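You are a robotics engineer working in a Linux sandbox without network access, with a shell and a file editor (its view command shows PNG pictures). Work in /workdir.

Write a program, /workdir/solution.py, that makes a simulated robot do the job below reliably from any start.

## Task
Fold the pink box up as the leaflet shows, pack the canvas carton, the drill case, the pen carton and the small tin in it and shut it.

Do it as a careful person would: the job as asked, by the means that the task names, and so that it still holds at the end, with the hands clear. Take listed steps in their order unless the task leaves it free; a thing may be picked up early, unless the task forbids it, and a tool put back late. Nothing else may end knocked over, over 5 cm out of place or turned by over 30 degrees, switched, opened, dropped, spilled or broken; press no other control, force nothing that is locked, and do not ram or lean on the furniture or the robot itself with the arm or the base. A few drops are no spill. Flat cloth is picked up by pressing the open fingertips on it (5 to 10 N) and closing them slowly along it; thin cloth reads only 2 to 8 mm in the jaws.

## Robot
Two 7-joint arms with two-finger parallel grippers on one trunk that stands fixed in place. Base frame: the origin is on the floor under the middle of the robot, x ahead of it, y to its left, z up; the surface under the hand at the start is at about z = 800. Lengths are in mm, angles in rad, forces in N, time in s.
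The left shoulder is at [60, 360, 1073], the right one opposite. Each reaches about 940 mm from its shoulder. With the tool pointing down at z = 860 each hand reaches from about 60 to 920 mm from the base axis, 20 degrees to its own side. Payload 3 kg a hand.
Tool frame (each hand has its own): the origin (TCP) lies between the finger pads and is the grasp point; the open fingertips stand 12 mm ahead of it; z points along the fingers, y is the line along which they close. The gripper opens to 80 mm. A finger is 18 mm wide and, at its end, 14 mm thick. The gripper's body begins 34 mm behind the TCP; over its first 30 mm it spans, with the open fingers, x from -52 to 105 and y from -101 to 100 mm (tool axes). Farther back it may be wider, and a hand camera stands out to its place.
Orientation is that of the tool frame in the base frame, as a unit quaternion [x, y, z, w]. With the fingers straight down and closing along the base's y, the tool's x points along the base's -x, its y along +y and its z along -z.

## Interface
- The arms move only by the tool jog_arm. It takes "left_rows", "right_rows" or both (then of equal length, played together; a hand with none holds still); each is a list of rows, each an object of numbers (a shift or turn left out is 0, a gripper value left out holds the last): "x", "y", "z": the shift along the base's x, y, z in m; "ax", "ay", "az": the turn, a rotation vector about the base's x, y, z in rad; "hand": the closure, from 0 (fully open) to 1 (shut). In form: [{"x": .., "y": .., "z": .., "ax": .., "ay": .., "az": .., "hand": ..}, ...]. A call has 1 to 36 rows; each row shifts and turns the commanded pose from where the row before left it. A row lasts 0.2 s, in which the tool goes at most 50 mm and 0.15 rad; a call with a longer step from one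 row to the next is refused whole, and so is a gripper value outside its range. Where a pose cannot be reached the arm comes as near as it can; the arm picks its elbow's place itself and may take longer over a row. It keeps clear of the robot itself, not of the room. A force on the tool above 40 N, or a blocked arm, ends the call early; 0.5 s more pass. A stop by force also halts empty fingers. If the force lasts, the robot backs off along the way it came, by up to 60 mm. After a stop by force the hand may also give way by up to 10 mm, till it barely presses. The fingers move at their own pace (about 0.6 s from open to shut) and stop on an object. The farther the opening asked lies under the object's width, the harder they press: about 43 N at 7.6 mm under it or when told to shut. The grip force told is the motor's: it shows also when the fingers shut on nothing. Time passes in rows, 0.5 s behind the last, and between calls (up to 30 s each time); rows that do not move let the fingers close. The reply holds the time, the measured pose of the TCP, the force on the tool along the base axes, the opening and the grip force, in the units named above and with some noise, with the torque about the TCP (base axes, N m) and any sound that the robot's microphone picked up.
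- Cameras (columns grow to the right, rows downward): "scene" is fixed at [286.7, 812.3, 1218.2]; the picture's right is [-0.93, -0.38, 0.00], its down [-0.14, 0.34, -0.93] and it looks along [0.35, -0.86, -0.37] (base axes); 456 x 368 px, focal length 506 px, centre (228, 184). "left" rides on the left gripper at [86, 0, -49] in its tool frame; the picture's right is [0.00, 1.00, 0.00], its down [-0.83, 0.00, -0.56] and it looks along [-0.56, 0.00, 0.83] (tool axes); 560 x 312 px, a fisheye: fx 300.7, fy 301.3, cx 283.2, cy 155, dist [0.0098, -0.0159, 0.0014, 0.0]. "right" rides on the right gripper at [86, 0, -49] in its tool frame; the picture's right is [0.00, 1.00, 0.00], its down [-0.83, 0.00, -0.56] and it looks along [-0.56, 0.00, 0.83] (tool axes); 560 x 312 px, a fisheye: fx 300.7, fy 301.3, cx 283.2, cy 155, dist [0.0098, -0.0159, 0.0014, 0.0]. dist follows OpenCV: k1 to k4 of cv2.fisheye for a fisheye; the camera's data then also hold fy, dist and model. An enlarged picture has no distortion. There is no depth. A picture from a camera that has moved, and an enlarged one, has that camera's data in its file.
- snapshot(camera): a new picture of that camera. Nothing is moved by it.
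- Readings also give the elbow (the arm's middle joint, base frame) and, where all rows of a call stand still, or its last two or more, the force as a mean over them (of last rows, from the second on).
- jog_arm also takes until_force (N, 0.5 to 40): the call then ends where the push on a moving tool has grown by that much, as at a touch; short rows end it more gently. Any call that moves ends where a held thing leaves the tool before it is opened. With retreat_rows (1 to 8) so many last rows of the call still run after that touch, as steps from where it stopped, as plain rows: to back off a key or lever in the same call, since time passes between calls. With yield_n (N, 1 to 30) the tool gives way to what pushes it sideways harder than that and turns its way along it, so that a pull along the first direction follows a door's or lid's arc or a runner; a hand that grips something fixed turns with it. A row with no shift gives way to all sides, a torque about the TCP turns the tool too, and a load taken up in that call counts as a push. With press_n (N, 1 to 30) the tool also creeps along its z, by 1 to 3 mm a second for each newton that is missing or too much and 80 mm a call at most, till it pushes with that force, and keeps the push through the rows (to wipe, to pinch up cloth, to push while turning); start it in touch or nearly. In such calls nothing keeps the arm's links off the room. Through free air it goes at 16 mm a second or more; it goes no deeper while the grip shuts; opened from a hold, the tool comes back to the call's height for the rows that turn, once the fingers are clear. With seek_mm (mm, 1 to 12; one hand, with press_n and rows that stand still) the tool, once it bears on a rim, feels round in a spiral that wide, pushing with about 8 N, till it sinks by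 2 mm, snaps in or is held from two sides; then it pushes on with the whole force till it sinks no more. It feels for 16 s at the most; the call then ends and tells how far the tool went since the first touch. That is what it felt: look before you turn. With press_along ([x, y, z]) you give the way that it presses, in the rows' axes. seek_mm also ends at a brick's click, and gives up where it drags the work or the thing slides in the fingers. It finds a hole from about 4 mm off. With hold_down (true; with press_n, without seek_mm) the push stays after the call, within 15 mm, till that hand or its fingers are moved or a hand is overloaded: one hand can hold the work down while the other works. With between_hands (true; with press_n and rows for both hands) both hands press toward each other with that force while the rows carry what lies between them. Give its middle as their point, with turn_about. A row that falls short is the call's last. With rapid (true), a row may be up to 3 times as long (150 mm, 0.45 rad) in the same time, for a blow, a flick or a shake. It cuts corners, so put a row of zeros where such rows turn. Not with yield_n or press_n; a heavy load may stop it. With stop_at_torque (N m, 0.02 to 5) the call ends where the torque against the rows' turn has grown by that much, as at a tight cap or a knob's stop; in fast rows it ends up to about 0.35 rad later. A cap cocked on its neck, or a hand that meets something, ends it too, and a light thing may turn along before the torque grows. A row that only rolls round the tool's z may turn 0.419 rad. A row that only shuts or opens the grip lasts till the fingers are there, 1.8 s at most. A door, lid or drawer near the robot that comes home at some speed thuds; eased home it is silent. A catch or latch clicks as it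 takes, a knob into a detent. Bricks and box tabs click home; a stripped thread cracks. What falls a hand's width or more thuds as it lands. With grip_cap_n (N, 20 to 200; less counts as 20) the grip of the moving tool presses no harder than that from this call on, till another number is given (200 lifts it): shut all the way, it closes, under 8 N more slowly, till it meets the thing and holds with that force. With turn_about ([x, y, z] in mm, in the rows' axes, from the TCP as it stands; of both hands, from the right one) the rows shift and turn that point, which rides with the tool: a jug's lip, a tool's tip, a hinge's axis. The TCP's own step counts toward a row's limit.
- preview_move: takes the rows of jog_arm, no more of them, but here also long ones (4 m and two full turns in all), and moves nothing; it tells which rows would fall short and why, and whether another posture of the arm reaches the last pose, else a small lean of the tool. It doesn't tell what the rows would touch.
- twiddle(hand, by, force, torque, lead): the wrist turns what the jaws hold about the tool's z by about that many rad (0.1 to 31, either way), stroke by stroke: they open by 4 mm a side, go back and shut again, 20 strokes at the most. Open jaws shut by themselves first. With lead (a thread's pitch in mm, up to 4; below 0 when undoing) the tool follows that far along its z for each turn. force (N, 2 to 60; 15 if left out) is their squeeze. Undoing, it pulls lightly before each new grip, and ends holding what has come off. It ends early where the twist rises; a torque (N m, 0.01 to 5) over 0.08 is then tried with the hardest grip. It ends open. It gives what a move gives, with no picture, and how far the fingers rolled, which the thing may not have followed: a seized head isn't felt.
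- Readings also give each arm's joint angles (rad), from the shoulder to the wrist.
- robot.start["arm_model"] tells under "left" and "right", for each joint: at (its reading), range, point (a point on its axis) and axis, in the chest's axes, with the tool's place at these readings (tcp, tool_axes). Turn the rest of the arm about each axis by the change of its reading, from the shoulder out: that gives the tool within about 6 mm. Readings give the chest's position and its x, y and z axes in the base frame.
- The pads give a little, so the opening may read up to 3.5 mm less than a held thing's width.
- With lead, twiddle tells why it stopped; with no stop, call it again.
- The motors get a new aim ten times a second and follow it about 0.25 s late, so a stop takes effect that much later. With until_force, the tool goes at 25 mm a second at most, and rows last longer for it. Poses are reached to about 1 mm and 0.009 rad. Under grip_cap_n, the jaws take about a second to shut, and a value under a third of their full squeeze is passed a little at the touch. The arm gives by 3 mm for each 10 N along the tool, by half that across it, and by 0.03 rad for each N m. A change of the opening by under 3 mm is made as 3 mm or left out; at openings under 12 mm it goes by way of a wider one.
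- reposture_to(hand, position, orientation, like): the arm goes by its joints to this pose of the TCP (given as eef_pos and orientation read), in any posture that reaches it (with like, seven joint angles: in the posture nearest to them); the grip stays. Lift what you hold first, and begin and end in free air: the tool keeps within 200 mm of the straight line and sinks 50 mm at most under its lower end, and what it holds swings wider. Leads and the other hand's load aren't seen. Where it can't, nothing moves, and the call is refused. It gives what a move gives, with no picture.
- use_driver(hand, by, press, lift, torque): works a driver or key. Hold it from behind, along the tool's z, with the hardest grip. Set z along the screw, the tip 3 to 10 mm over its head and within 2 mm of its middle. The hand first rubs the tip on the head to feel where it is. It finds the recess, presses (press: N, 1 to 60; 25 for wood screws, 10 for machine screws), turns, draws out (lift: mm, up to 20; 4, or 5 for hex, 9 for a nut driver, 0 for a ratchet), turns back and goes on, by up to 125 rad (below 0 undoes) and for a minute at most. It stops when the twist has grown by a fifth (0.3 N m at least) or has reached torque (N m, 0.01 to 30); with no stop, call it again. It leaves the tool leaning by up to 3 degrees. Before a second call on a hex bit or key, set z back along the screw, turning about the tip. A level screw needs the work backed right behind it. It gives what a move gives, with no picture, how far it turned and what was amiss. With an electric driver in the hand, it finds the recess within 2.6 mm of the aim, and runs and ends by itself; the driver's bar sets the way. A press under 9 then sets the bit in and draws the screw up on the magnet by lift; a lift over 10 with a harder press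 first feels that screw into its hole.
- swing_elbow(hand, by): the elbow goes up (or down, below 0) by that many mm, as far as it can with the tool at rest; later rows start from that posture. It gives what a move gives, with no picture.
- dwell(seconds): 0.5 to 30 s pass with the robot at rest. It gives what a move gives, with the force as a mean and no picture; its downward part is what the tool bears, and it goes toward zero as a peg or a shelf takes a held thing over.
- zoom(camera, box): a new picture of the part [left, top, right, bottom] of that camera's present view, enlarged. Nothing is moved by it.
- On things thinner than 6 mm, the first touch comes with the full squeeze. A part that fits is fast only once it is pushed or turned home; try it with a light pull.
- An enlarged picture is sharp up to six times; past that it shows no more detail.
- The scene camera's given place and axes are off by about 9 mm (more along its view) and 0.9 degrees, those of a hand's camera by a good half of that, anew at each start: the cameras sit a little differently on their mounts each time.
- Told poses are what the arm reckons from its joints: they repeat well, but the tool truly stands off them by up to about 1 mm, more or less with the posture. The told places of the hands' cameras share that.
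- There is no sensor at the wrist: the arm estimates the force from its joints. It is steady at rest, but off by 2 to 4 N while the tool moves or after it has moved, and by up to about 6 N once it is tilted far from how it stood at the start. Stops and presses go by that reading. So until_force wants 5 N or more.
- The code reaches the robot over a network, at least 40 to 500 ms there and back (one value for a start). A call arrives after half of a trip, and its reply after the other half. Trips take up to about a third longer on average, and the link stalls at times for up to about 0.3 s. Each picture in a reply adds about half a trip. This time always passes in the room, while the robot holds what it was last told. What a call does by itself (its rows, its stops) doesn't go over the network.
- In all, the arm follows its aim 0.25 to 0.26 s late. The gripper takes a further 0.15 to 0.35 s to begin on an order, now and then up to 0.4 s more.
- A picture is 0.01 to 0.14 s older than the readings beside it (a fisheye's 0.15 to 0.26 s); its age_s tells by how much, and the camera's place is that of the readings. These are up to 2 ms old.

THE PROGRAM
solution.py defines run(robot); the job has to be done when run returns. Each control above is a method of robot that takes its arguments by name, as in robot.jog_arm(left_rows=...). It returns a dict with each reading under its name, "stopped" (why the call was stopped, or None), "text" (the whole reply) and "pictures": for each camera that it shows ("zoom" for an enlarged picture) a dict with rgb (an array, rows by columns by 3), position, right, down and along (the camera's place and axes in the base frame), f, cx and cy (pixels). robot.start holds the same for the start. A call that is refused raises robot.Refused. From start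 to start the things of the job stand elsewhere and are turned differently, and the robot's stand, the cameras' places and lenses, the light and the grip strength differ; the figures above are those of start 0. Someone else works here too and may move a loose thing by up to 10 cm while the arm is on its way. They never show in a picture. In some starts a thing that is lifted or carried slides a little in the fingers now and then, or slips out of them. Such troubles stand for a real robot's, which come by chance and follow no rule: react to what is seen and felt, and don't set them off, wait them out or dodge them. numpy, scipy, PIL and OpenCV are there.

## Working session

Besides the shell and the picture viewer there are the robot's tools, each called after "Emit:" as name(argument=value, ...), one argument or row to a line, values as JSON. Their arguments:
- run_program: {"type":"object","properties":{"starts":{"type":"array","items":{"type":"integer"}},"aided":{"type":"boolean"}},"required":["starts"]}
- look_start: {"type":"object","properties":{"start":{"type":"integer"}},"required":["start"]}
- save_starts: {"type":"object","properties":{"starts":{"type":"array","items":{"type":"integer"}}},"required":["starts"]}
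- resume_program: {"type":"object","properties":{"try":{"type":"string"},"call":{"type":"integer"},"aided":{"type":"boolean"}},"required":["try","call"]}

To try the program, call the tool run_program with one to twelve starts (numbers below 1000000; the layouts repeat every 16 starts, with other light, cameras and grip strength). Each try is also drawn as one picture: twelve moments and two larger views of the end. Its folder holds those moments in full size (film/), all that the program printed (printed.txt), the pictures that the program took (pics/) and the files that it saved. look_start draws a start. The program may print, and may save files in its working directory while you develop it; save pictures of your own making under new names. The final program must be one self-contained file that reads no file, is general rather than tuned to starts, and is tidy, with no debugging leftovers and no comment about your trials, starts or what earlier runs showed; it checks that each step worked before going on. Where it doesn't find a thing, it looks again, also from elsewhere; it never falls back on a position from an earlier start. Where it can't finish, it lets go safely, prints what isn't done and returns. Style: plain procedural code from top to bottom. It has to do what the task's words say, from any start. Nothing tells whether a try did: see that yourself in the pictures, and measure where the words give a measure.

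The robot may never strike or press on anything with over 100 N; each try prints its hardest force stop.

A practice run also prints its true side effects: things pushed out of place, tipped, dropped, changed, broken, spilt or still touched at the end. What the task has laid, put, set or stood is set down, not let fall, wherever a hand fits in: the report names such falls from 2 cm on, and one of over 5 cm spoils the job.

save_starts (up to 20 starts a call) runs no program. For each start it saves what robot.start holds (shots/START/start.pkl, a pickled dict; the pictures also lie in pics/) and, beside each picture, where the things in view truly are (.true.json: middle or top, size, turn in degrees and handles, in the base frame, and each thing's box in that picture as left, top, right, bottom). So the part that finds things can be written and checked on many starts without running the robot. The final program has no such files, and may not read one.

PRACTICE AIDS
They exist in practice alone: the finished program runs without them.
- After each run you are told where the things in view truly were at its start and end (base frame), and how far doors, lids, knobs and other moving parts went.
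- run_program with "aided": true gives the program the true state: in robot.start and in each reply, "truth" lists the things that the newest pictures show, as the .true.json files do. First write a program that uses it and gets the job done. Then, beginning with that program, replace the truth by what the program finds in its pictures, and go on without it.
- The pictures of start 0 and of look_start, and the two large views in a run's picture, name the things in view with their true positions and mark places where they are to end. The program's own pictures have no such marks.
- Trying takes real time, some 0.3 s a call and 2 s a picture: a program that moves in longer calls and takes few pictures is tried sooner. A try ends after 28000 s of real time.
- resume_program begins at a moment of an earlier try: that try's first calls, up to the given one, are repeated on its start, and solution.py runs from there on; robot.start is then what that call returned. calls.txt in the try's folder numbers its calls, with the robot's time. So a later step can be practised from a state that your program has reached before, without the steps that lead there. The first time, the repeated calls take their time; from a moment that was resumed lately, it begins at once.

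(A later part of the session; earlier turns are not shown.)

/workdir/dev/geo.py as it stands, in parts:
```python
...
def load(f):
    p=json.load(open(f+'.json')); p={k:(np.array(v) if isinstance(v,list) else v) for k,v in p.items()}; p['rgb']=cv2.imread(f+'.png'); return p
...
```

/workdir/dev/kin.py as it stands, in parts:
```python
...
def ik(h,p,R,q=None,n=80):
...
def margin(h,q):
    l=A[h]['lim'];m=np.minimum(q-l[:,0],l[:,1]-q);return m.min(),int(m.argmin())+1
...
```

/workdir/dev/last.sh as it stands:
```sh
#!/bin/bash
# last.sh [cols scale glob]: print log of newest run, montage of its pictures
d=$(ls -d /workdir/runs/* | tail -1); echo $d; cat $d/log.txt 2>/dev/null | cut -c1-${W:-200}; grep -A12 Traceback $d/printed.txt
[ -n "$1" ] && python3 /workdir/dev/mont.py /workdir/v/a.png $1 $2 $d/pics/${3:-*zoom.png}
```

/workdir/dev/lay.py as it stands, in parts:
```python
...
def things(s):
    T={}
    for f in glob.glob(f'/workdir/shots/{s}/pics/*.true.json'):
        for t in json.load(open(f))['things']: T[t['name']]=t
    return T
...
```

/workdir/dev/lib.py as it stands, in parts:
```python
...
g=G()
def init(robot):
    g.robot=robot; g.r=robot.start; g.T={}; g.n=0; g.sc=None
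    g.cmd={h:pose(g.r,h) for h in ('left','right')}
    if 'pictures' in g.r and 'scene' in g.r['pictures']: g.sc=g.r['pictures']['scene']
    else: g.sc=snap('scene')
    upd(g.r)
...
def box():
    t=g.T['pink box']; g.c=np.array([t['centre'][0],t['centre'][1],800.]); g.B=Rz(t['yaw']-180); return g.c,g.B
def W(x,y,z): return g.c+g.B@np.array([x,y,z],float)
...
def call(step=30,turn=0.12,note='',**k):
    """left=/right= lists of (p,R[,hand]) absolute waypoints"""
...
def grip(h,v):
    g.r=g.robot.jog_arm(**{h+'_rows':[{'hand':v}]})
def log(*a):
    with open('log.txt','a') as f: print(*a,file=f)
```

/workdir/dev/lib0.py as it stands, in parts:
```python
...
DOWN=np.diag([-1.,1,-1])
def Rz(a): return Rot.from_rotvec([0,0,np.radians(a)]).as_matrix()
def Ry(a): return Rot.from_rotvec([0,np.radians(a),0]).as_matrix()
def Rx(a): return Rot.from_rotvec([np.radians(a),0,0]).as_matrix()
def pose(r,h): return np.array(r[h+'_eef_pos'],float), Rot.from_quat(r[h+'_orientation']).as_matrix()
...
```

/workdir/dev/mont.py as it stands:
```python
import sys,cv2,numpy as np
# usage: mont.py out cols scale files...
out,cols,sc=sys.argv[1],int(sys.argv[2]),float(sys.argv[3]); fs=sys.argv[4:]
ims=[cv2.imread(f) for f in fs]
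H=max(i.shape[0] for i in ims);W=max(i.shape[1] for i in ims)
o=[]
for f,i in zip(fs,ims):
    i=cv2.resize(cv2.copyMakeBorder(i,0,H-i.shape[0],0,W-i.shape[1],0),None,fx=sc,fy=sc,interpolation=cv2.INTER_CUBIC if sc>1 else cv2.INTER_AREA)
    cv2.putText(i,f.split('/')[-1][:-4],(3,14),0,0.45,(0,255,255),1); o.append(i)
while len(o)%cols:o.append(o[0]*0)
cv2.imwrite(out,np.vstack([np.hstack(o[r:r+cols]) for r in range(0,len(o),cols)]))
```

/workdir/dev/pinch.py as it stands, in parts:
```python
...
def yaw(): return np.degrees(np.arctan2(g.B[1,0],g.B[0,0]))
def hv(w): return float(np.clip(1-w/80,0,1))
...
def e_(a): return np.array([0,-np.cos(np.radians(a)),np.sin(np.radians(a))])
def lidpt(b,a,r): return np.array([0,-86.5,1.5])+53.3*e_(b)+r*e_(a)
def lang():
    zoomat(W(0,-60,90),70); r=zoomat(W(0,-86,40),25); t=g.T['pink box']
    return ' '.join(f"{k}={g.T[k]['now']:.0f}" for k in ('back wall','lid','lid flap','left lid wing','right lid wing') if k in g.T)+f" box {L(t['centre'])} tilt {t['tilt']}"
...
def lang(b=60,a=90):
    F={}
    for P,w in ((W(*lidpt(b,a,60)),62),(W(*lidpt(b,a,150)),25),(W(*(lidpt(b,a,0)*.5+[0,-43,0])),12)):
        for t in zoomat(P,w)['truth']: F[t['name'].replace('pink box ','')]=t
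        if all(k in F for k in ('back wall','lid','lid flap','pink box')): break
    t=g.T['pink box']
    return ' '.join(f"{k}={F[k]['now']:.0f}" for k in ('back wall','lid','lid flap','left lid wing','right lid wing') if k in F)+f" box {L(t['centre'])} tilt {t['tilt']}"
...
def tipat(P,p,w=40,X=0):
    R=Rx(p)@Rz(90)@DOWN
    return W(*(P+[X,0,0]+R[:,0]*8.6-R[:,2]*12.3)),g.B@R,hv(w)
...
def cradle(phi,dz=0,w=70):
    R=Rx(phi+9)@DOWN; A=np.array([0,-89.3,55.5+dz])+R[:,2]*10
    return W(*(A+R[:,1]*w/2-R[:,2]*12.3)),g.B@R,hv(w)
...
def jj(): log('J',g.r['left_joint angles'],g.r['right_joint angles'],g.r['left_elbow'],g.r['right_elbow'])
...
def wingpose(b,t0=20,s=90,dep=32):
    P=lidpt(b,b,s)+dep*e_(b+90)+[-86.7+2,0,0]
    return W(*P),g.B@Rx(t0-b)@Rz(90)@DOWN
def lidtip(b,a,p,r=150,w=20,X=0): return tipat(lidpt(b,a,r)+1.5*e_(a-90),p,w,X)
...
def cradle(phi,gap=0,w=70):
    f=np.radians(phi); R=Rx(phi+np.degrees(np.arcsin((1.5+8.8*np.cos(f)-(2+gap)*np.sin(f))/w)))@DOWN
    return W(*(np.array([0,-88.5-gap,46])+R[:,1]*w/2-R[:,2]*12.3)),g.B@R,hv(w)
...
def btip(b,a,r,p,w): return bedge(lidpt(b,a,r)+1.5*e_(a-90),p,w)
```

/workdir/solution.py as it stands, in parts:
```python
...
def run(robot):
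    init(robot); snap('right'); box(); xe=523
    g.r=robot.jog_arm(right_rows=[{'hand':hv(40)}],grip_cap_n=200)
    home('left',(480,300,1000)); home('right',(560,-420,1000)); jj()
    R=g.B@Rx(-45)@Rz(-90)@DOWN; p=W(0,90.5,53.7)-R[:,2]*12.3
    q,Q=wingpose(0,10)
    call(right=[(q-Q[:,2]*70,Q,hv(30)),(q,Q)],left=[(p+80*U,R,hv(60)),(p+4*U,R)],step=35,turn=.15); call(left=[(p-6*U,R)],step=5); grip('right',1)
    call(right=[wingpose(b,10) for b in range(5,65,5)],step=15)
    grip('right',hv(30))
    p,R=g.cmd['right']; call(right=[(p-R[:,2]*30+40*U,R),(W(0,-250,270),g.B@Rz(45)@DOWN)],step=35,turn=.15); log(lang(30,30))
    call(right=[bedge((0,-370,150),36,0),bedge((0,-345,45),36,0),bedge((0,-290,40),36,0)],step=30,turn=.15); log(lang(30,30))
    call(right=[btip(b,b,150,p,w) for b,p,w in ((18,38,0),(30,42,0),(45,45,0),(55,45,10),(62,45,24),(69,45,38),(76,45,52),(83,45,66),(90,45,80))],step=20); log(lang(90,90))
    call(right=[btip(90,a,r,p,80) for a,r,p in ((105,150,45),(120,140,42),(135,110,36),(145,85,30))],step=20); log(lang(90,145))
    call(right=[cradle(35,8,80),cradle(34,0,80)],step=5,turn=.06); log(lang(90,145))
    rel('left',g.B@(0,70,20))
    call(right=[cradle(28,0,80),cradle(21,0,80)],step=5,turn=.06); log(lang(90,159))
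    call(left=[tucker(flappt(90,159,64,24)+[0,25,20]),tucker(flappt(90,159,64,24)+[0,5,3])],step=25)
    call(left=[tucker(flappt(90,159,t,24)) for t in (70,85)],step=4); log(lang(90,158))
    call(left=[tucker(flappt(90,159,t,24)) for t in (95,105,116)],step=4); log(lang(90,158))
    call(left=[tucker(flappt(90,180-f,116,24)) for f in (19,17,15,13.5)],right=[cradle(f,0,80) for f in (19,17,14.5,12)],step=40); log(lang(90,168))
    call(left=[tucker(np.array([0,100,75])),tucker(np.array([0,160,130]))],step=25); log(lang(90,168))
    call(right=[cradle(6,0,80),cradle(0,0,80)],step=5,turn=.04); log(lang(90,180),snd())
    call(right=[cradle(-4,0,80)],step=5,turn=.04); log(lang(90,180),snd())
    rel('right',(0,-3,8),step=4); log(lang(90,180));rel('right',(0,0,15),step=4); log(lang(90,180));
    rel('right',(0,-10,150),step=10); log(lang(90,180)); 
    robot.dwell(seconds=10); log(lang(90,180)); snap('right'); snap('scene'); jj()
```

```bash
cd /workdir; dev/last.sh | tail -36
```

```text
 l [ 0.8 99.  60.8] err [ 0.8 -0.2  4.4] 0.2 F [-0.1  3.9  8.2] w 61.1
 r [ -85.7 -131.8  142.4] err [-1.  -1.3  0.8] 0.3 F [ 0.4 -0.1  2.4] w 2.8
 r [  -0.3 -250.1  270.1] err [-0.3 -0.1  0.1] 0.5 F [-1.3  1.8  1.7] w 29.8
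back wall=10 lid flap=64 right lid wing=90 box [1. 0. 1.] tilt 0
 r [  -0.7 -311.1   43.2] err [-0.9 -3.4  0.8] 0.1 F [ 0.2 -5.2  5. ] w 0.0
lid=-3 lid flap=112 left lid wing=95 right lid wing=90 box [0.9 2.  1. ] tilt 0
 r [   1.4 -151.7  196.6] err [  0.8 -17.7  20.5] 2.4 F [-1.9  0.3  6.2] w 79.7 stops so far: 1, the hardest at 45 N stopped in row 16 (right hand): the force on the tool passed its limit at 45 N (the
lid=77 lid flap=66 left lid wing=95 right lid wing=90 box [1.9 3.1 1. ] tilt 0
 r [  4.9 -78.8 151.5] err [ 4.5 -9.2 62.5] 5.8 F [ 1.3 -0.4  3.8] w 80.0 stops so far: 2, the hardest at 46 N stopped in row 8 (right hand): the force on the tool passed its limit at 46 N (the readin
lid=91 lid flap=71 left lid wing=95 right lid wing=94 box [ 6.6 11.2  1. ] tilt 0
 r [  5.6 -80.1 126.7] err [  5.1 -14.8  45.8] 6.6 F [0.2 1.1 2.6] w 80.0 stops so far: 3, the hardest at 51 N stopped in row 11 (right hand): the force on the tool passed its limit at 51 N (the readi
back wall=-0 lid=104 lid flap=94 left lid wing=96 right lid wing=96 box [ 7.6 12.3  1. ] tilt 0
 l [  6.2 180.1  79.9] err [ 0.7  0.  -1.3] 0.3 F [0.9 2.2 3.1] w 61.2 stops so far: 3, the hardest at 51 N
 r [  3.4 -67.4 100.4] err [ 3.  -8.9 25. ] 5.2 F [-2.1  2.7  7. ] w 80.0 stops so far: 4, the hardest at 51 N stopped in row 12 (right hand): the force on the tool passed its limit at 46 N (the readi
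back wall=-0 lid=116 lid flap=119 left lid wing=112 right lid wing=113 box [ 6.5 14.2  1. ] tilt 0
 l [  0.  104.8 103.4] err [ 0.1  0.5 -0.2] 0.3 F [0.3 4.3 2.4] w 41.5 stops so far: 4, the hardest at 51 N
 l [ 0.4 92.7 94.6] err [ 0.4  0.1 -0.4] 0.2 F [1.4 2.8 4.1] w 41.5 stops so far: 4, the hardest at 51 N
back wall=-0 lid=116 lid flap=119 left lid wing=112 right lid wing=113 box [ 6.5 14.2  1. ] tilt 0
 l [-0.1 80.2 91.3] err [-0.1  0.2 -0.6] 0.3 F [1.7 3.  2.1] w 41.5 stops so far: 4, the hardest at 51 N
back wall=-0 lid=116 lid flap=119 left lid wing=112 right lid wing=113 box [ 6.5 14.2  1. ] tilt 0
 l [-0.7 83.8 72.1] err [-0.7  0.6  0.3] 0.2 F [0.6 3.  3.3] w 41.5 r [  3.3 -51.1  82.1] err [ 3.4  3.4 11.5] 0.6 F [ 3.3  9.1 32. ] w 80.0 stops so far: 4, the hardest at 51 N
back wall=0 lid=130 lid flap=121 left lid wing=134 right lid wing=127 box [6.7 9.2 1. ] tilt 0
 l [ -0.6 175.4 132.8] err [-0.6  0.6  0.2] 0.2 F [0.5 1.3 1.4] w 41.5 stops so far: 4, the hardest at 51 N
back wall=-0 lid=131 lid flap=122 left lid wing=135 right lid wing=130 box [6.7 9.2 1. ] tilt 0
 r [  2.2 -46.9  70.7] err [2.4 3.5 7.4] 1.6 F [-1.2  7.5 22. ] w 80.0 stops so far: 4, the hardest at 51 N
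back wall=4 lid=136 lid flap=124 left lid wing=151 right lid wing=144 box [5.  1.2 1. ] tilt 0 []
 r [  2.1 -47.9  71.9] err [ 2.1  1.4 11.2] 2.6 F [-6.1  1.9 29.4] w 80.0 stops so far: 4, the hardest at 51 N
back wall=5 lid=136 lid flap=126 left lid wing=152 right lid wing=144 box [5.  1.2 1. ] tilt 0 []
 r [  1.4 -50.   72.8] err [1.4 2.3 4.1] 1.5 F [-0.9  6.5 16.2] w 80.0 stops so far: 4, the hardest at 51 N
back wall=6 lid=135 lid flap=127 left lid wing=152 right lid wing=144 box [5.  0.2 1. ] tilt 0
 r [  0.1 -51.6  82.5] err [ 0.   0.7 -1.2] 0.8 F [-2.   2.6  3.3] w 80.0 stops so far: 4, the hardest at 51 N
back wall=11 lid=128 lid flap=124 left lid wing=142 right lid wing=135 box [ 4.1 -1.9  1. ] tilt 0
 r [  0.6 -61.6 232.9] err [ 0.1  0.7 -0.8] 0.6 F [-2.1  0.9  1.6] w 80.0 stops so far: 4, the hardest at 51 N
lid=84 lid flap=75 left lid wing=95 right lid wing=94 box [ 4.1 -1.9  1. ] tilt 0
lid=84 lid flap=75 left lid wing=95 right lid wing=94 box [ 4.1 -1.9  1. ] tilt 0
J [0.056, 0.717, 0.625, 1.702, 0.614, 0.534, -1.621] [0.386, 0.131, -0.361, 2.018, 0.138, 1.004, -0.012] [315.0, 297.1, 1266.9] [179.9, -342.8, 1376.0]
```

```bash
cd /workdir
cat >> dev/pinch.py <<'E'
def flapgrip(b,th,r=34.3,ex=0):
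    P=lidpt(b,b,163.2+ex)+r*e_(b+th)
    return W(*P),g.B@Rx(90-b-th)@DOWN
def midtip(b,a,r,p,roll,w=0):
    """leading edge of the closed fingers on the lid's outer face"""
    R=Rx(p)@Rz(roll)@DOWN; t=np.radians(roll); lead=8.6*abs(np.sin(t))+(12.9+w/2)*abs(np.cos(t))
    return W(*(lidpt(b,a,r)+1.5*e_(a-90)-Rx(p)@np.array([0,lead,0])-R[:,2]*12.3)),g.B@R,hv(w)
E
python3 - <<'E'
s=open('solution.py').read()
i=s.index("    q,Q=wingpose(0,10)"); j=s.index("    call(right=[btip(90,a,r,p,80)")
s=s[:i]+'''    q,Q=flapgrip(0,64)
    call(right=[(q-Q[:,2]*70,Q,hv(44)),(q,Q)],left=[(p+80*U,R,hv(60)),(p+4*U,R)],step=35,turn=.15); call(left=[(p-6*U,R)],step=5); grip('right',1)
    call(right=[flapgrip(b,64-b*.2,ex=1) for b in range(4,89,4)],step=18); log(lang(88,88)); jj()
    call(right=[flapgrip(b,64-(b-40)*.36) for b in range(82,39,-6)],step=25); log(lang(40,40))
    grip('right',hv(60))
    p,R=g.cmd['right']; call(right=[(p+60*U,R),(W(0,-330,240),g.B@Rz(45)@DOWN)],step=35,turn=.15); log(lang(30,30))
    call(right=[tipat(np.array([0,-360,170]),38,0),tipat(np.array([0,-350,60]),38,0),lidtip(14,14,38,w=0)],step=30,turn=.15); log(lang(30,30))
    call(right=[midtip(b,b,150,p,ro) for b,p,ro in ((30,45,90),(45,45,90),(55,45,90))],step=20,turn=.15); log(lang(55,55))
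    call(right=[midtip(b,b,150,p,ro) for b,p,ro in ((60,45,60),(65,45,30),(70,45,0))]+[btip(b,b,150,45,w) for b,w in ((74,16),(78,32),(82,48),(86,64),(90,80))],step=20,turn=.15); log(lang(90,90))
'''+s[j:]
open('solution.py','w').write(s)
E
```

```text
(no output)
```

Emit:
resume_program(
  try="032_start13",
  call=305,
  aided=true,
)

```text
start 13: the program ran to its end; ended at 556 s after 57 calls; force stops 0; side effects: none; picture: runs/040_start13/film.png
truly, at the start (base frame, mm): pink box middle [660.0, -290.0, 801.0], turned -174.0 degrees; canvas carton middle [636.0, 262.0, 810.0], turned 89.0 degrees; pink box inside top [660.0, -291.0, 803.0], turned -174.0 degrees; drill case middle [639.0, -19.0, 810.0], turned -80.0 degrees; pen carton middle [564.0, 200.0, 809.0], turned 103.0 degrees; small tin middle [653.0, 150.0, 809.0], turned 172.0 degrees; pink box right side middle [542.0, -302.0, 801.0], turned to 0.0 degrees (shut 90.0, open 0.0); pink box front wall middle [648.0, -177.0, 801.0], turned to -0.0 degrees (shut 90.0, open 0.0); pink box back wall middle [672.0, -402.0, 801.0], turned to -0.0 degrees (shut 90.0, open 0.0); pink box right front ear middle [531.0, -190.0, 801.0], turned to -0.0 degrees (shut 90.0, open 0.0); pink box right back ear middle [554.0, -414.0, 801.0], turned to 0.0 degrees (shut 90.0, open 0.0); pink box wall top middle [645.0, -147.0, 801.0], turned to -0.0 degrees (shut 90.0, open 0.0); pink box left side middle [777.0, -277.0, 801.0], turned to 0.0 degrees (shut 90.0, open 0.0); pink box inner wall middle [642.0, -118.0, 801.0], turned to -0.0 degrees (shut 90.0, open 0.0); pink box left front ear middle [765.0, -165.0, 801.0], turned to -0.0 degrees (shut 90.0, open 0.0); pink box left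 back ear middle [789.0, -389.0, 801.0], turned to 0.0 degrees (shut 90.0, open 0.0)
truly, at the end (base frame, mm): pink box middle [649.0, -265.0, 801.0], turned 178.0 degrees; canvas carton middle [642.0, -274.0, 813.0], turned -90.0 degrees; drill case middle [699.0, -242.0, 813.0], turned -91.0 degrees; pen carton middle [599.0, -270.0, 812.0], turned 89.0 degrees; small tin middle [700.0, -324.0, 812.0], turned -137.0 degrees; pink box wall top middle [652.0, -181.0, 855.0], turned to 89.5 degrees (shut 90.0, open 0.0); pink box front wall middle [652.0, -178.0, 828.0], turned to 89.5 degrees (shut 90.0, open 0.0); pink box inner wall middle [652.0, -185.0, 828.0], turned to 89.8 degrees (shut 90.0, open 0.0); pink box right front ear middle [590.0, -179.0, 828.0], turned to 89.6 degrees (shut 90.0, open 0.0); pink box lid middle [649.0, -272.0, 851.0], turned to 94.5 degrees (shut 90.0, open 0.0); pink box back wall middle [646.0, -352.0, 828.0], turned to 87.8 degrees (shut 90.0, open 0.0); pink box right back ear middle [584.0, -346.0, 828.0], turned to 89.5 degrees (shut 90.0, open 0.0); pink box right side middle [558.0, -262.0, 828.0], turned to 90.2 degrees (shut 90.0, open 0.0); pink box right lid wing middle [564.0, -266.0, 831.0], turned to 94.0 degrees (shut 90.0, open 0.0); pink box left back ear middle [709.0, -350.0, 828.0], turned to 89.5 degrees (shut 90.0, open 0.0); pink box left side middle [741.0, -268.0, 828.0], turned to 89.6 degrees (shut 90.0, open 0.0)
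truly, parts that move: pink box right side turns from 90 (shut) to 0 (open) degrees: 0 at the start, 0 to 90.3 on the way, 90.2 at the end; pink box front wall turns from 90 (shut) to 0 (open) degrees: -0 at the start, -0 to 90 on the way, 89.5 at the end; pink box back wall turns from 90 (shut) to 0 (open) degrees: -0 at the start, -0 to 90.5 on the way, 87.8 at the end; pink box right front ear turns from 90 (shut) to 0 (open) degrees: -0 at the start, -0 to 89.6 on the way, 89.6 at the end; pink box right back ear turns from 90 (shut) to 0 (open) degrees: 0 at the start, 0 to 91 on the way, 89.5 at the end; pink box wall top turns from 90 (shut) to 0 (open) degrees: -0 at the start, -0 to 89.6 on the way, 89.5 at the end; pink box left side turns from 90 (shut) to 0 (open) degrees: 0 at the start, 0 to 89.6 on the way, 89.6 at the end; pink box inner wall turns from 90 (shut) to 0 (open) degrees: -0 at the start, -0 to 89.8 on the way, 89.8 at the end
```

```bash
cd /workdir; dev/last.sh | tail -46
```

```text
/workdir/runs/040_start13
J [0.014, -0.278, 0.127, 2.569, 0.047, 0.848, 0.106] [-0.175, -0.042, 0.058, 2.316, 0.0, 0.867, -0.119] [51.9, 350.1, 1399.0] [129.1, -366.6, 1392.0]
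 l [ 0.2 99.1 66.3] err [ 0.2 -0.1 -0.1] 0.3 F [0.3 2.9 1.8] w 61.2 r [  -0.7 -318.4   32.6] err [-0.7 -0.4  0.3] 0.1 F [-1.4  2.5  1.3] w 44.3
 l [ 0.6 99.2 60.6] err [ 0.6 -0.   4.2] 0.5 F [-0.4  3.7 10.9] w 61.1
 r [ -0.4 -70.5 244. ] err [-0.5 -0.4  0.6] 0.3 F [-1.9  0.8  4.3] w 2.8
back wall=80 lid=10 lid flap=44 left lid wing=95 right lid wing=94 box [ 1.1 -3.   2. ] tilt 0
J [0.269, 0.953, 0.538, 1.477, 0.599, 0.45, -1.599] [0.36, 0.237, -0.108, 1.899, -0.737, 1.344, 0.579] [337.0, 240.0, 1198.9] [207.1, -314.0, 1360.9]
 r [  -0.2 -245.4  175. ] err [-0.3 -1.3  1.1] 0.3 F [ 0.1 -1.2  4.1] w 2.8
lid=2 lid flap=64 left lid wing=95 right lid wing=94 box [ 1.1 -2.   1. ] tilt 0
 r [   0.6 -330.3  240.8] err [ 0.6 -0.3  0.8] 0.4 F [-1.7  3.8  1.4] w 60.2
back wall=27 lid=-0 lid flap=64 box [ 1.1 -3.   1. ] tilt 0
 r [   0.6 -298.7   53.7] err [ 0.6 -0.2  0.1] 0.2 F [-0.7  2.   1.8] w 0.0
back wall=27 lid=-1 lid flap=64 left lid wing=95 right lid wing=94 box [ 2.1 -3.9  1. ] tilt 0
 r [   0.1 -219.5  169.9] err [ 0.  -0.4  0.1] 0.2 F [-0.1  0.8  3.1] w 0.0
back wall=54 lid=3 lid flap=64 left lid wing=95 right lid wing=94 box [ 2.1 -3.9  1. ] tilt 0
 r [   0.2 -134.7  176.1] err [ 0.2 -0.6  0. ] 0.3 F [-1.6 -0.5  2.1] w 79.4
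back wall=86 lid=9 lid flap=64 left lid wing=95 right lid wing=94 box [ 9.2 -5.7  1. ] tilt 0
 r [  0.6 -69.9  89.1] err [ 0.6 -0.2  0.1] 0.7 F [-1.7  2.1  4.8] w 79.7
back wall=90 lid=56 lid flap=64 left lid wing=95 right lid wing=94 box [10.2 -6.6  1. ] tilt 0
 r [  0.2 -67.3  81.6] err [ 0.1 -1.9  0.7] 0.2 F [-3.3 -1.7  1.3] w 79.7
back wall=90 lid=55 lid flap=64 left lid wing=95 right lid wing=94 box [10.1 -1.6  1. ] tilt 0
 l [  0.2 169.3  76.5] err [0.2 0.1 0.1] 0.4 F [0.4 3.1 2.5] w 61.2
 r [  1.  -58.9  76.4] err [ 0.9 -0.3  1. ] 0.2 F [-2.   1.4  3.9] w 79.6
back wall=90 lid=67 lid flap=64 right lid wing=94 box [10.9  3.4  1. ] tilt 0
 l [  1.3 104.3 103.8] err [1.3 0.  0.2] 0.4 F [1.5 3.  2.1] w 41.2
 l [ 0.4 92.8 95.4] err [0.4 0.2 0.4] 0.4 F [0.5 4.7 2.8] w 41.2
back wall=89 lid=69 lid flap=89 right lid wing=94 box [10.9  3.4  1. ] tilt 0
 l [ 0.6 80.8 92.1] err [0.6 0.7 0.2] 0.4 F [0.7 5.6 1.3] w 41.2
back wall=86 lid=73 lid flap=109 right lid wing=94 box [10.9  2.4  1. ] tilt 0
 l [ 0.3 83.8 71.3] err [ 0.3  0.5 -0.5] 0.4 F [1.2 4.9 2.9] w 41.2 r [  1.1 -56.3  71.7] err [ 1.  -1.7  1.1] 0.4 F [-1.5 -1.8  3.7] w 79.4
back wall=87 lid=80 lid flap=110 right lid wing=94 box [12.   1.4  1. ] tilt 0
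 l [ -0.3 174.4 132.4] err [-0.3 -0.4 -0.2] 0.3 F [0.5 2.6 1. ] w 41.2
back wall=87 lid=80 lid flap=93 left lid wing=94 right lid wing=94 box [10.9  2.4  1. ] tilt 0
 r [  0.6 -50.5  63.4] err [ 0.6 -0.1  0.1] 0.1 F [-3.3  1.3  5.3] w 79.6
back wall=88 lid=92 lid flap=88 left lid wing=94 right lid wing=94 box [10.9  2.4  1. ] tilt 0 []
 r [  0.6 -49.6  62. ] err [ 0.6 -0.3  1.3] 0.5 F [-1.4  0.7  7.2] w 79.4
back wall=88 lid=94 lid flap=86 left lid wing=94 right lid wing=94 box [10.9  2.4  1. ] tilt 0 []
 r [  0.1 -52.7  68.3] err [ 0.  -0.4 -0.4] 0.4 F [-0.7  2.2  3. ] w 79.6
back wall=88 lid=94 left lid wing=94 right lid wing=94 box [10.9  2.4  1. ] tilt 0
 r [  0.  -52.4  83.6] err [-0.1 -0.1 -0.1] 0.4 F [-2.   2.   2.4] w 79.6
back wall=88 lid=94 left lid wing=94 right lid wing=94 box [10.9  2.4  1. ] tilt 0
 r [  1.3 -62.2 234.7] err [0.8 0.1 1. ] 0.4 F [0.3 1.7 3.6] w 79.6
back wall=88 lid=94 lid flap=85 right lid wing=94 box [10.9  2.4  1. ] tilt 0
back wall=88 lid=94 lid flap=85 right lid wing=94 box [10.9  2.4  1. ] tilt 0
J [0.082, 0.707, 0.595, 1.702, 0.649, 0.538, -1.641] [0.223, 0.124, -0.194, 2.014, 0.108, 1.004, 0.007] [312.0, 293.0, 1269.2] [180.0, -349.1, 1376.9]
```

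View /workdir/runs/040_start13/film.png

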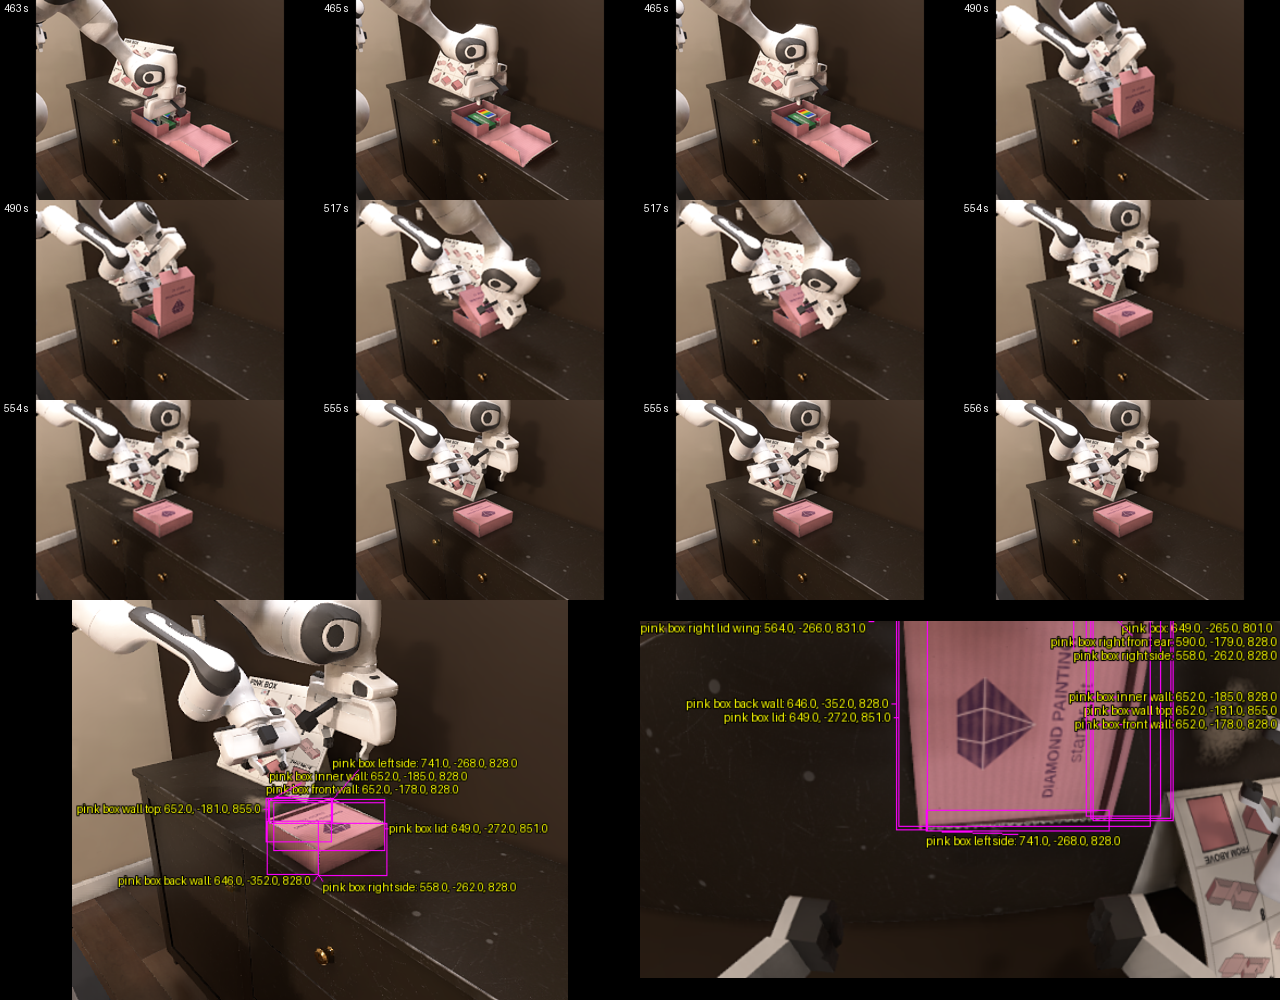

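```bash
cd /workdir
cp runs/040_start13/solution.py dev/lid040.py
```

```text
(no output)
```

```bash
cd /workdir; ls shots/0 shots/0/pics; python3 dev/mont.py v/a.png 4 0.8 $(for i in $(seq 0 15); do ls shots/$i/pics/*scene.png; done); python3 dev/mont.py v/b.png 4 0.65 $(for i in $(seq 0 15); do ls shots/$i/pics/*right.png; done); cat dev/lay.py dev/mont.py
```

```text
shots/0:
pics
start.pkl

shots/0/pics:
000_left.json
000_left.png
000_left.true.json
000_right.json
000_right.png
000_right.true.json
000_scene.json
000_scene.png
000_scene.true.json
import json,glob,numpy as np,pickle
def things(s):
    T={}
    for f in glob.glob(f'/workdir/shots/{s}/pics/*.true.json'):
        for t in json.load(open(f))['things']: T[t['name']]=t
    return T
if __name__=='__main__':
  for s in range(16):
    T=things(s); o=f'{s:2d}'
    for n in ('pink box','leaflet','canvas carton','drill case','pen carton','small tin'):
        t=T.get(n); o+= f" | {t['centre'][0]:.0f},{t['centre'][1]:.0f},{(t['yaw']%360-180) if n=='pink box' else t['yaw']:.0f}" if t else ' | -'
    print(o)
  print(things(0)['leaflet'])
  for n,t in things(13).items():
    if 'handles' in t: print(n,t['handles'],t['shut_open'])
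import sys,cv2,numpy as np
# usage: mont.py out cols scale files...
out,cols,sc=sys.argv[1],int(sys.argv[2]),float(sys.argv[3]); fs=sys.argv[4:]
ims=[cv2.imread(f) for f in fs]
H=max(i.shape[0] for i in ims);W=max(i.shape[1] for i in ims)
o=[]
for f,i in zip(fs,ims):
    i=cv2.resize(cv2.copyMakeBorder(i,0,H-i.shape[0],0,W-i.shape[1],0),None,fx=sc,fy=sc,interpolation=cv2.INTER_CUBIC if sc>1 else cv2.INTER_AREA)
    cv2.putText(i,f.split('/')[-1][:-4],(3,14),0,0.45,(0,255,255),1); o.append(i)
while len(o)%cols:o.append(o[0]*0)
cv2.imwrite(out,np.vstack([np.hstack(o[r:r+cols]) for r in range(0,len(o),cols)]))
```

View /workdir/v/a.png

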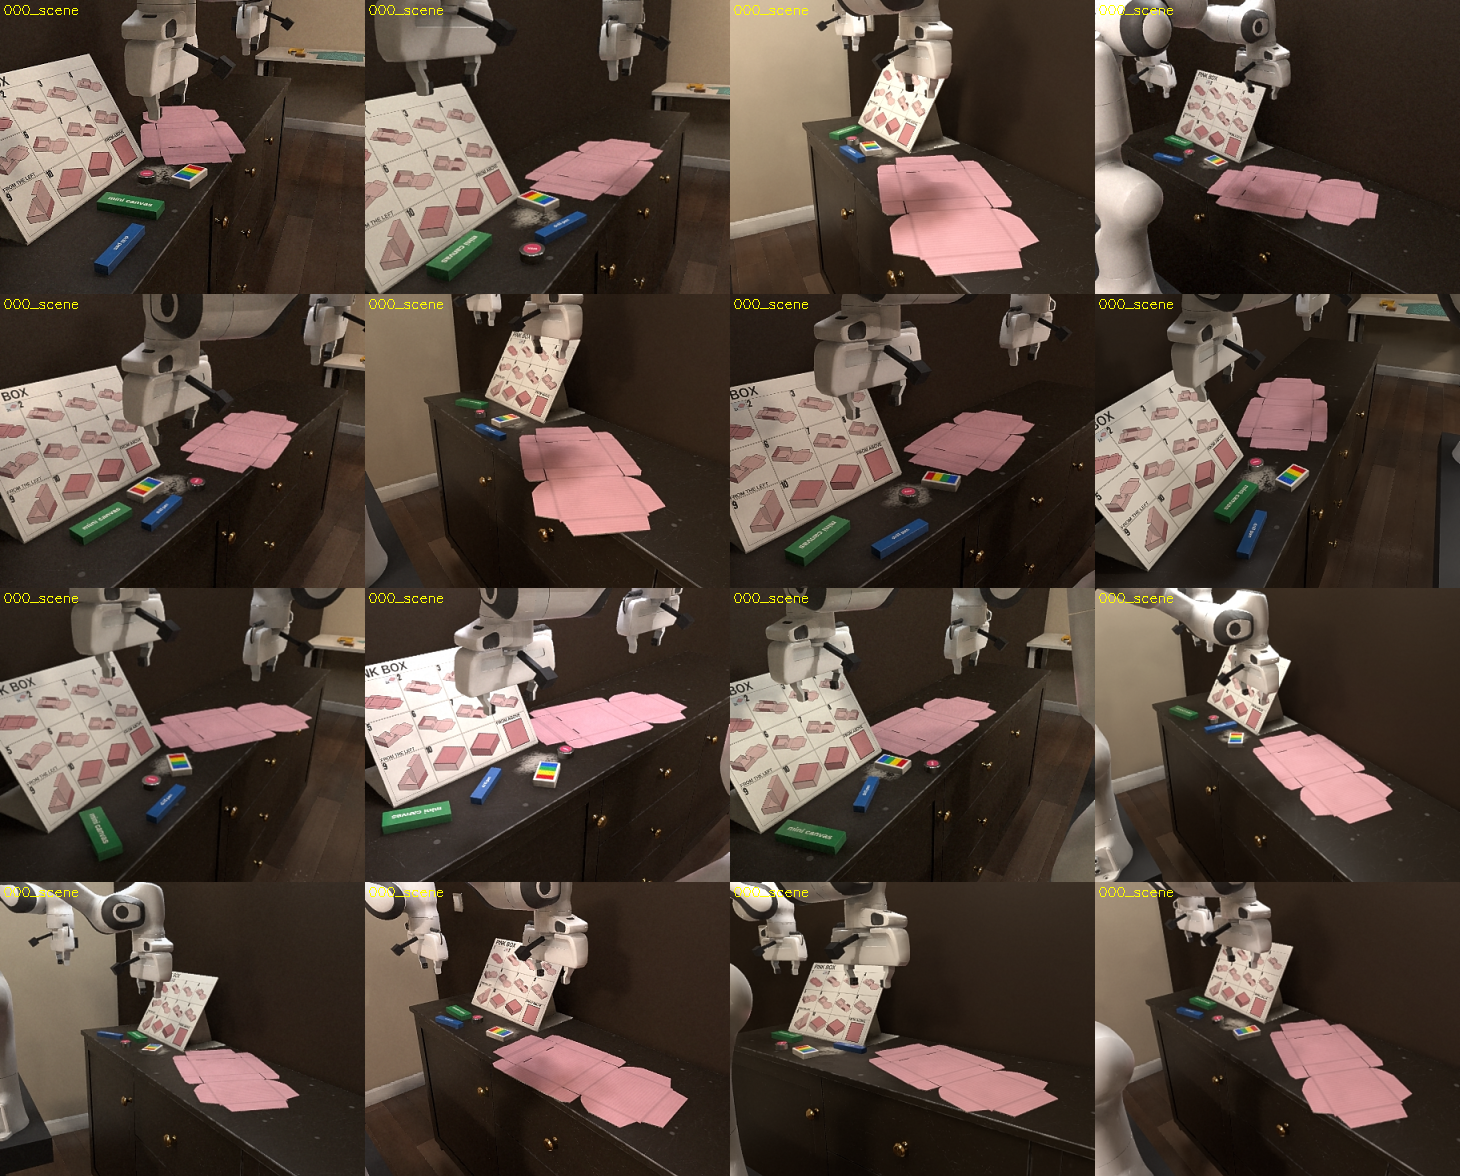

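View /workdir/v/b.png

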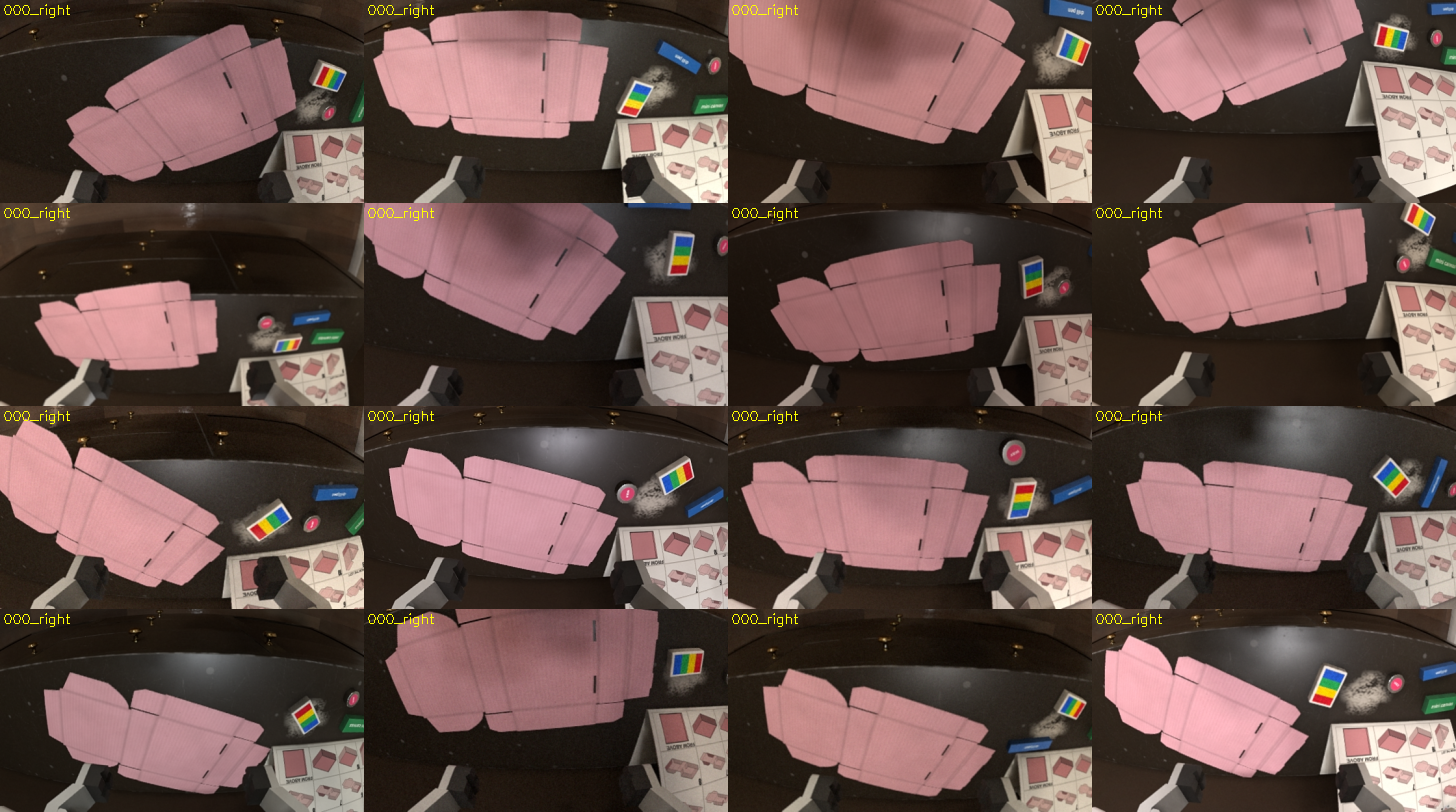

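```bash
cd /workdir; cat > v/r2.py <<'E'
import sys; sys.path.insert(0,'/workdir/dev')
from lay import *
from kin import *
S={'canvas carton':(130,45),'drill case':(85,52),'pen carton':(125,26),'small tin':(45,45)}
for s in range(16):
    T=things(s); lf=T['leaflet']; xe=lf['centre'][0]-315
    a=np.radians(lf['yaw']); end=lf['centre'][1]-210
    ed=[]
    for n,(l,w) in S.items():
        if n in T:
            t=T[n]; a=np.radians(t['yaw']); e=22.5 if 'tin' in n else abs(np.sin(a))*l/2+abs(np.cos(a))*w/2
            ed.append((round(t['centre'][1]-e),round(t['centre'][0]-xe),n[:3]))
    b=T['pink box']; st=pickle.load(open(f'/workdir/shots/{s}/start.pkl','rb'))
    print(s,'xe',xe,'lf yaw',lf['yaw'],'end',end,'box',b['centre'][0]-xe,b['centre'][1],b['yaw']%360-180,sorted(ed)[:2],np.round(st['left_eef_pos']),np.round(st['right_eef_pos']))
print(lf)
for xe in (520,555,585):
  for yc in (-230,-270,-310):
    out=[]
    for lean in (0,10,20,30):
        R=Rz(90)@Rx(-lean)@Ry(10)@Rz(-90)@DOWN; p=np.array([xe+7,yc,800.])+Rz(90)@np.array([106,-128,42.])
        q,e=ik('left',p,R,None,200); out.append(f'{lean}:{e:.0f}/{margin("left",q)[0]:.2f}j{margin("left",q)[1]}')
    print(xe,yc,*out,R[:,2].round(2))
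E
python3 v/r2.py
```

```text
0 xe 528.0 lf yaw -92.0 end -74.0 box 163.0 -271.0 28.0 [(-48, 59, 'dri'), (18, 149, 'sma')] [ 544.  214. 1043.] [ 528. -306. 1071.]
1 xe 479.0 lf yaw -90.0 end -70.0 box 129.0 -318.0 -2.0 [(-79, 156, 'dri'), (-18, 56, 'pen')] [ 614.  254. 1114.] [ 507. -222. 1087.]
2 xe 460.0 lf yaw -88.0 end -4.0 box 182.0 -243.0 -20.0 [(-13, 63, 'pen'), (25, 130, 'dri')] [ 615.  287. 1108.] [ 602. -224. 1036.]
3 xe 464.0 lf yaw -91.0 end -75.0 box 153.0 -297.0 25.0 [(-61, 150, 'dri'), (82, 48, 'pen')] [ 548.  215. 1055.] [ 614. -263. 1135.]
4 xe 579.0 lf yaw -90.0 end -120.0 box 123.0 -402.0 7.0 [(-104, 71, 'sma'), (-30, 155, 'dri')] [ 572.  121. 1035.] [ 447. -288. 1120.]
5 xe 479.0 lf yaw -89.0 end -65.0 box 153.0 -310.0 -29.0 [(-120, 31, 'pen'), (-22, 122, 'dri')] [ 656.  236. 1113.] [ 592. -245. 1069.]
6 xe 479.0 lf yaw -90.0 end -63.0 box 212.0 -343.0 11.0 [(-126, 112, 'dri'), (-6, 128, 'sma')] [ 540.  174. 1070.] [ 533. -340. 1078.]
7 xe 485.0 lf yaw -90.0 end -25.0 box 192.0 -290.0 15.0 [(-24, 53, 'dri'), (-16, 166, 'sma')] [ 666.  141. 1097.] [ 591. -281. 1134.]
8 xe 516.0 lf yaw -85.0 end -104.0 box 172.0 -333.0 -33.0 [(-92, 129, 'dri'), (42, 135, 'sma')] [ 631.  149. 1113.] [ 500. -211. 1041.]
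9 xe 529.0 lf yaw -90.0 end -70.0 box 219.0 -290.0 -16.0 [(-98, 120, 'sma'), (-15, 78, 'dri')] [ 565.  173. 1048.] [ 548. -237. 1086.]
10 xe 461.0 lf yaw -89.0 end -77.0 box 208.0 -291.0 -6.0 [(-86, 47, 'sma'), (-49, 143, 'dri')] [ 660.  158. 1056.] [ 502. -232. 1044.]
11 xe 473.0 lf yaw -90.0 end -93.0 box 262.0 -335.0 -9.0 [(-144, 128, 'dri'), (18, 134, 'pen')] [ 588.   97. 1119.] [ 540. -320. 1065.]Traceback (most recent call last):
  File "/workdir/v/r2.py", line 6, in <module>
    T=things(s); lf=T['leaflet']; xe=lf['centre'][0]-315
                    ~^^^^^^^^^^^
KeyError: 'leaflet'
```

```bash
cd /workdir; sed -i "s/for s in range(16):/for s in (13,14,15):/; s/T=things(s); lf=T\['leaflet'\];/T=things(s); lf=T.get('leaflet',{'centre':[0,0],'yaw':0});/" v/r2.py; python3 v/r2.py
```

```text
13 xe -315 lf yaw 0 end -210 box 975.0 -290.0 6.0 [(-65, 954, 'dri'), (128, 968, 'sma')] [ 495.  140. 1035.] [ 625. -293. 1070.]
14 xe 479.0 lf yaw -91.0 end -74.0 box 213.0 -353.0 -20.0 [(-113, 178, 'pen'), (-21, 63, 'dri')] [ 612.  194. 1053.] [ 452. -337. 1056.]
15 xe 479.0 lf yaw -90.0 end -70.0 box 234.0 -335.0 -29.0 [(-134, 116, 'dri'), (40, 102, 'sma')] [ 610.  201. 1084.] [ 510. -205. 1096.]
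{'name': 'leaflet', 'centre': [794.0, 140.0, 933.0], 'size': [420.0, 193.0, 265.0], 'yaw': -90.0, 'tilt': 0, 'foot_top_z': [800.0, 1065.0], 'box': [34, 122, 458, 372]}
520 -230 0:0/0.80j2 10:0/0.87j2 20:0/0.90j2 30:0/0.78j6 [ 0.49 -0.17 -0.85]
520 -270 0:0/0.70j2 10:0/0.78j2 20:0/0.82j2 30:0/0.84j2 [ 0.49 -0.17 -0.85]
520 -310 0:0/0.54j2 10:0/0.67j2 20:0/0.73j2 30:0/0.75j2 [ 0.49 -0.17 -0.85]
555 -230 0:0/0.68j2 10:0/0.77j2 20:0/0.82j2 30:0/0.83j6 [ 0.49 -0.17 -0.85]
555 -270 0:0/0.53j2 10:0/0.67j2 20:0/0.73j2 30:0/0.76j2 [ 0.49 -0.17 -0.85]
555 -310 0:16/0.28j4 10:0/0.49j2 20:0/0.61j2 30:0/0.66j2 [ 0.49 -0.17 -0.85]
585 -230 0:0/0.52j2 10:0/0.67j2 20:0/0.74j2 30:0/0.76j2 [ 0.49 -0.17 -0.85]
585 -270 0:14/0.28j4 10:0/0.52j2 20:0/0.63j2 30:0/0.67j2 [ 0.49 -0.17 -0.85]
585 -310 0:37/0.27j4 10:15/0.30j4 20:0/0.45j2 30:0/0.55j2 [ 0.49 -0.17 -0.85]
```

```bash
cd /workdir
cat > solution.py <<'E'
import sys; sys.path.insert(0,'/workdir/dev')
from pinch import *
def view(T,yw,dist=380,tilt=20):
    R=Rz(yw)@Ry(tilt)@DOWN
    return np.array(T)-dist*R@np.array([-.56,0,.83])-R@np.array([86,0,-49.]),R
def run(robot):
    init(robot); box(); out=[]
    def shot(h,name):
        g.r=robot.jog_arm(**{h+'_rows':[{}]}); r=robot.snapshot(camera=h); out.append((name,h,r['pictures'][h],pose(r,h)))
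    call(left=[(np.array([420,260,1130.]),DOWN)],right=[(np.array([420,-400,1130.]),DOWN)],step=45); shot('left','s'); shot('right','s')
    call(left=[(np.array([400,450,1100.]),DOWN)],right=[(np.array([450,-50,1130.]),DOWN)],step=45); shot('right','s')
    m=W(0,-73,0); y0=yaw()
    for yw,d,t in ((y0,400,20),(70,400,10),(-70,400,10),(y0,300,0)):
        call(right=[view(m,yw,d,t)],step=45,turn=.15); shot('right','c')
    call(right=[(W(0,0,60),DOWN,1)],step=45,turn=.15); call(right=[(W(0,0,5),DOWN)],step=5,until_force=8); out.append(('touch',pose(g.r,'right')))
    call(right=[(W(0,0,150),DOWN,0),(np.array([450,-500,1050.]),DOWN)],step=45)
    call(left=[view(W(0,60,0),-30,380,5)],step=45,turn=.15); shot('left','c')
    call(left=[view([g.c[0]-50,120,800],0,380,15)],step=45,turn=.15); shot('left','i')
    pickle.dump(out,open('views.pkl','wb'))
E
```

```text
(no output)
```

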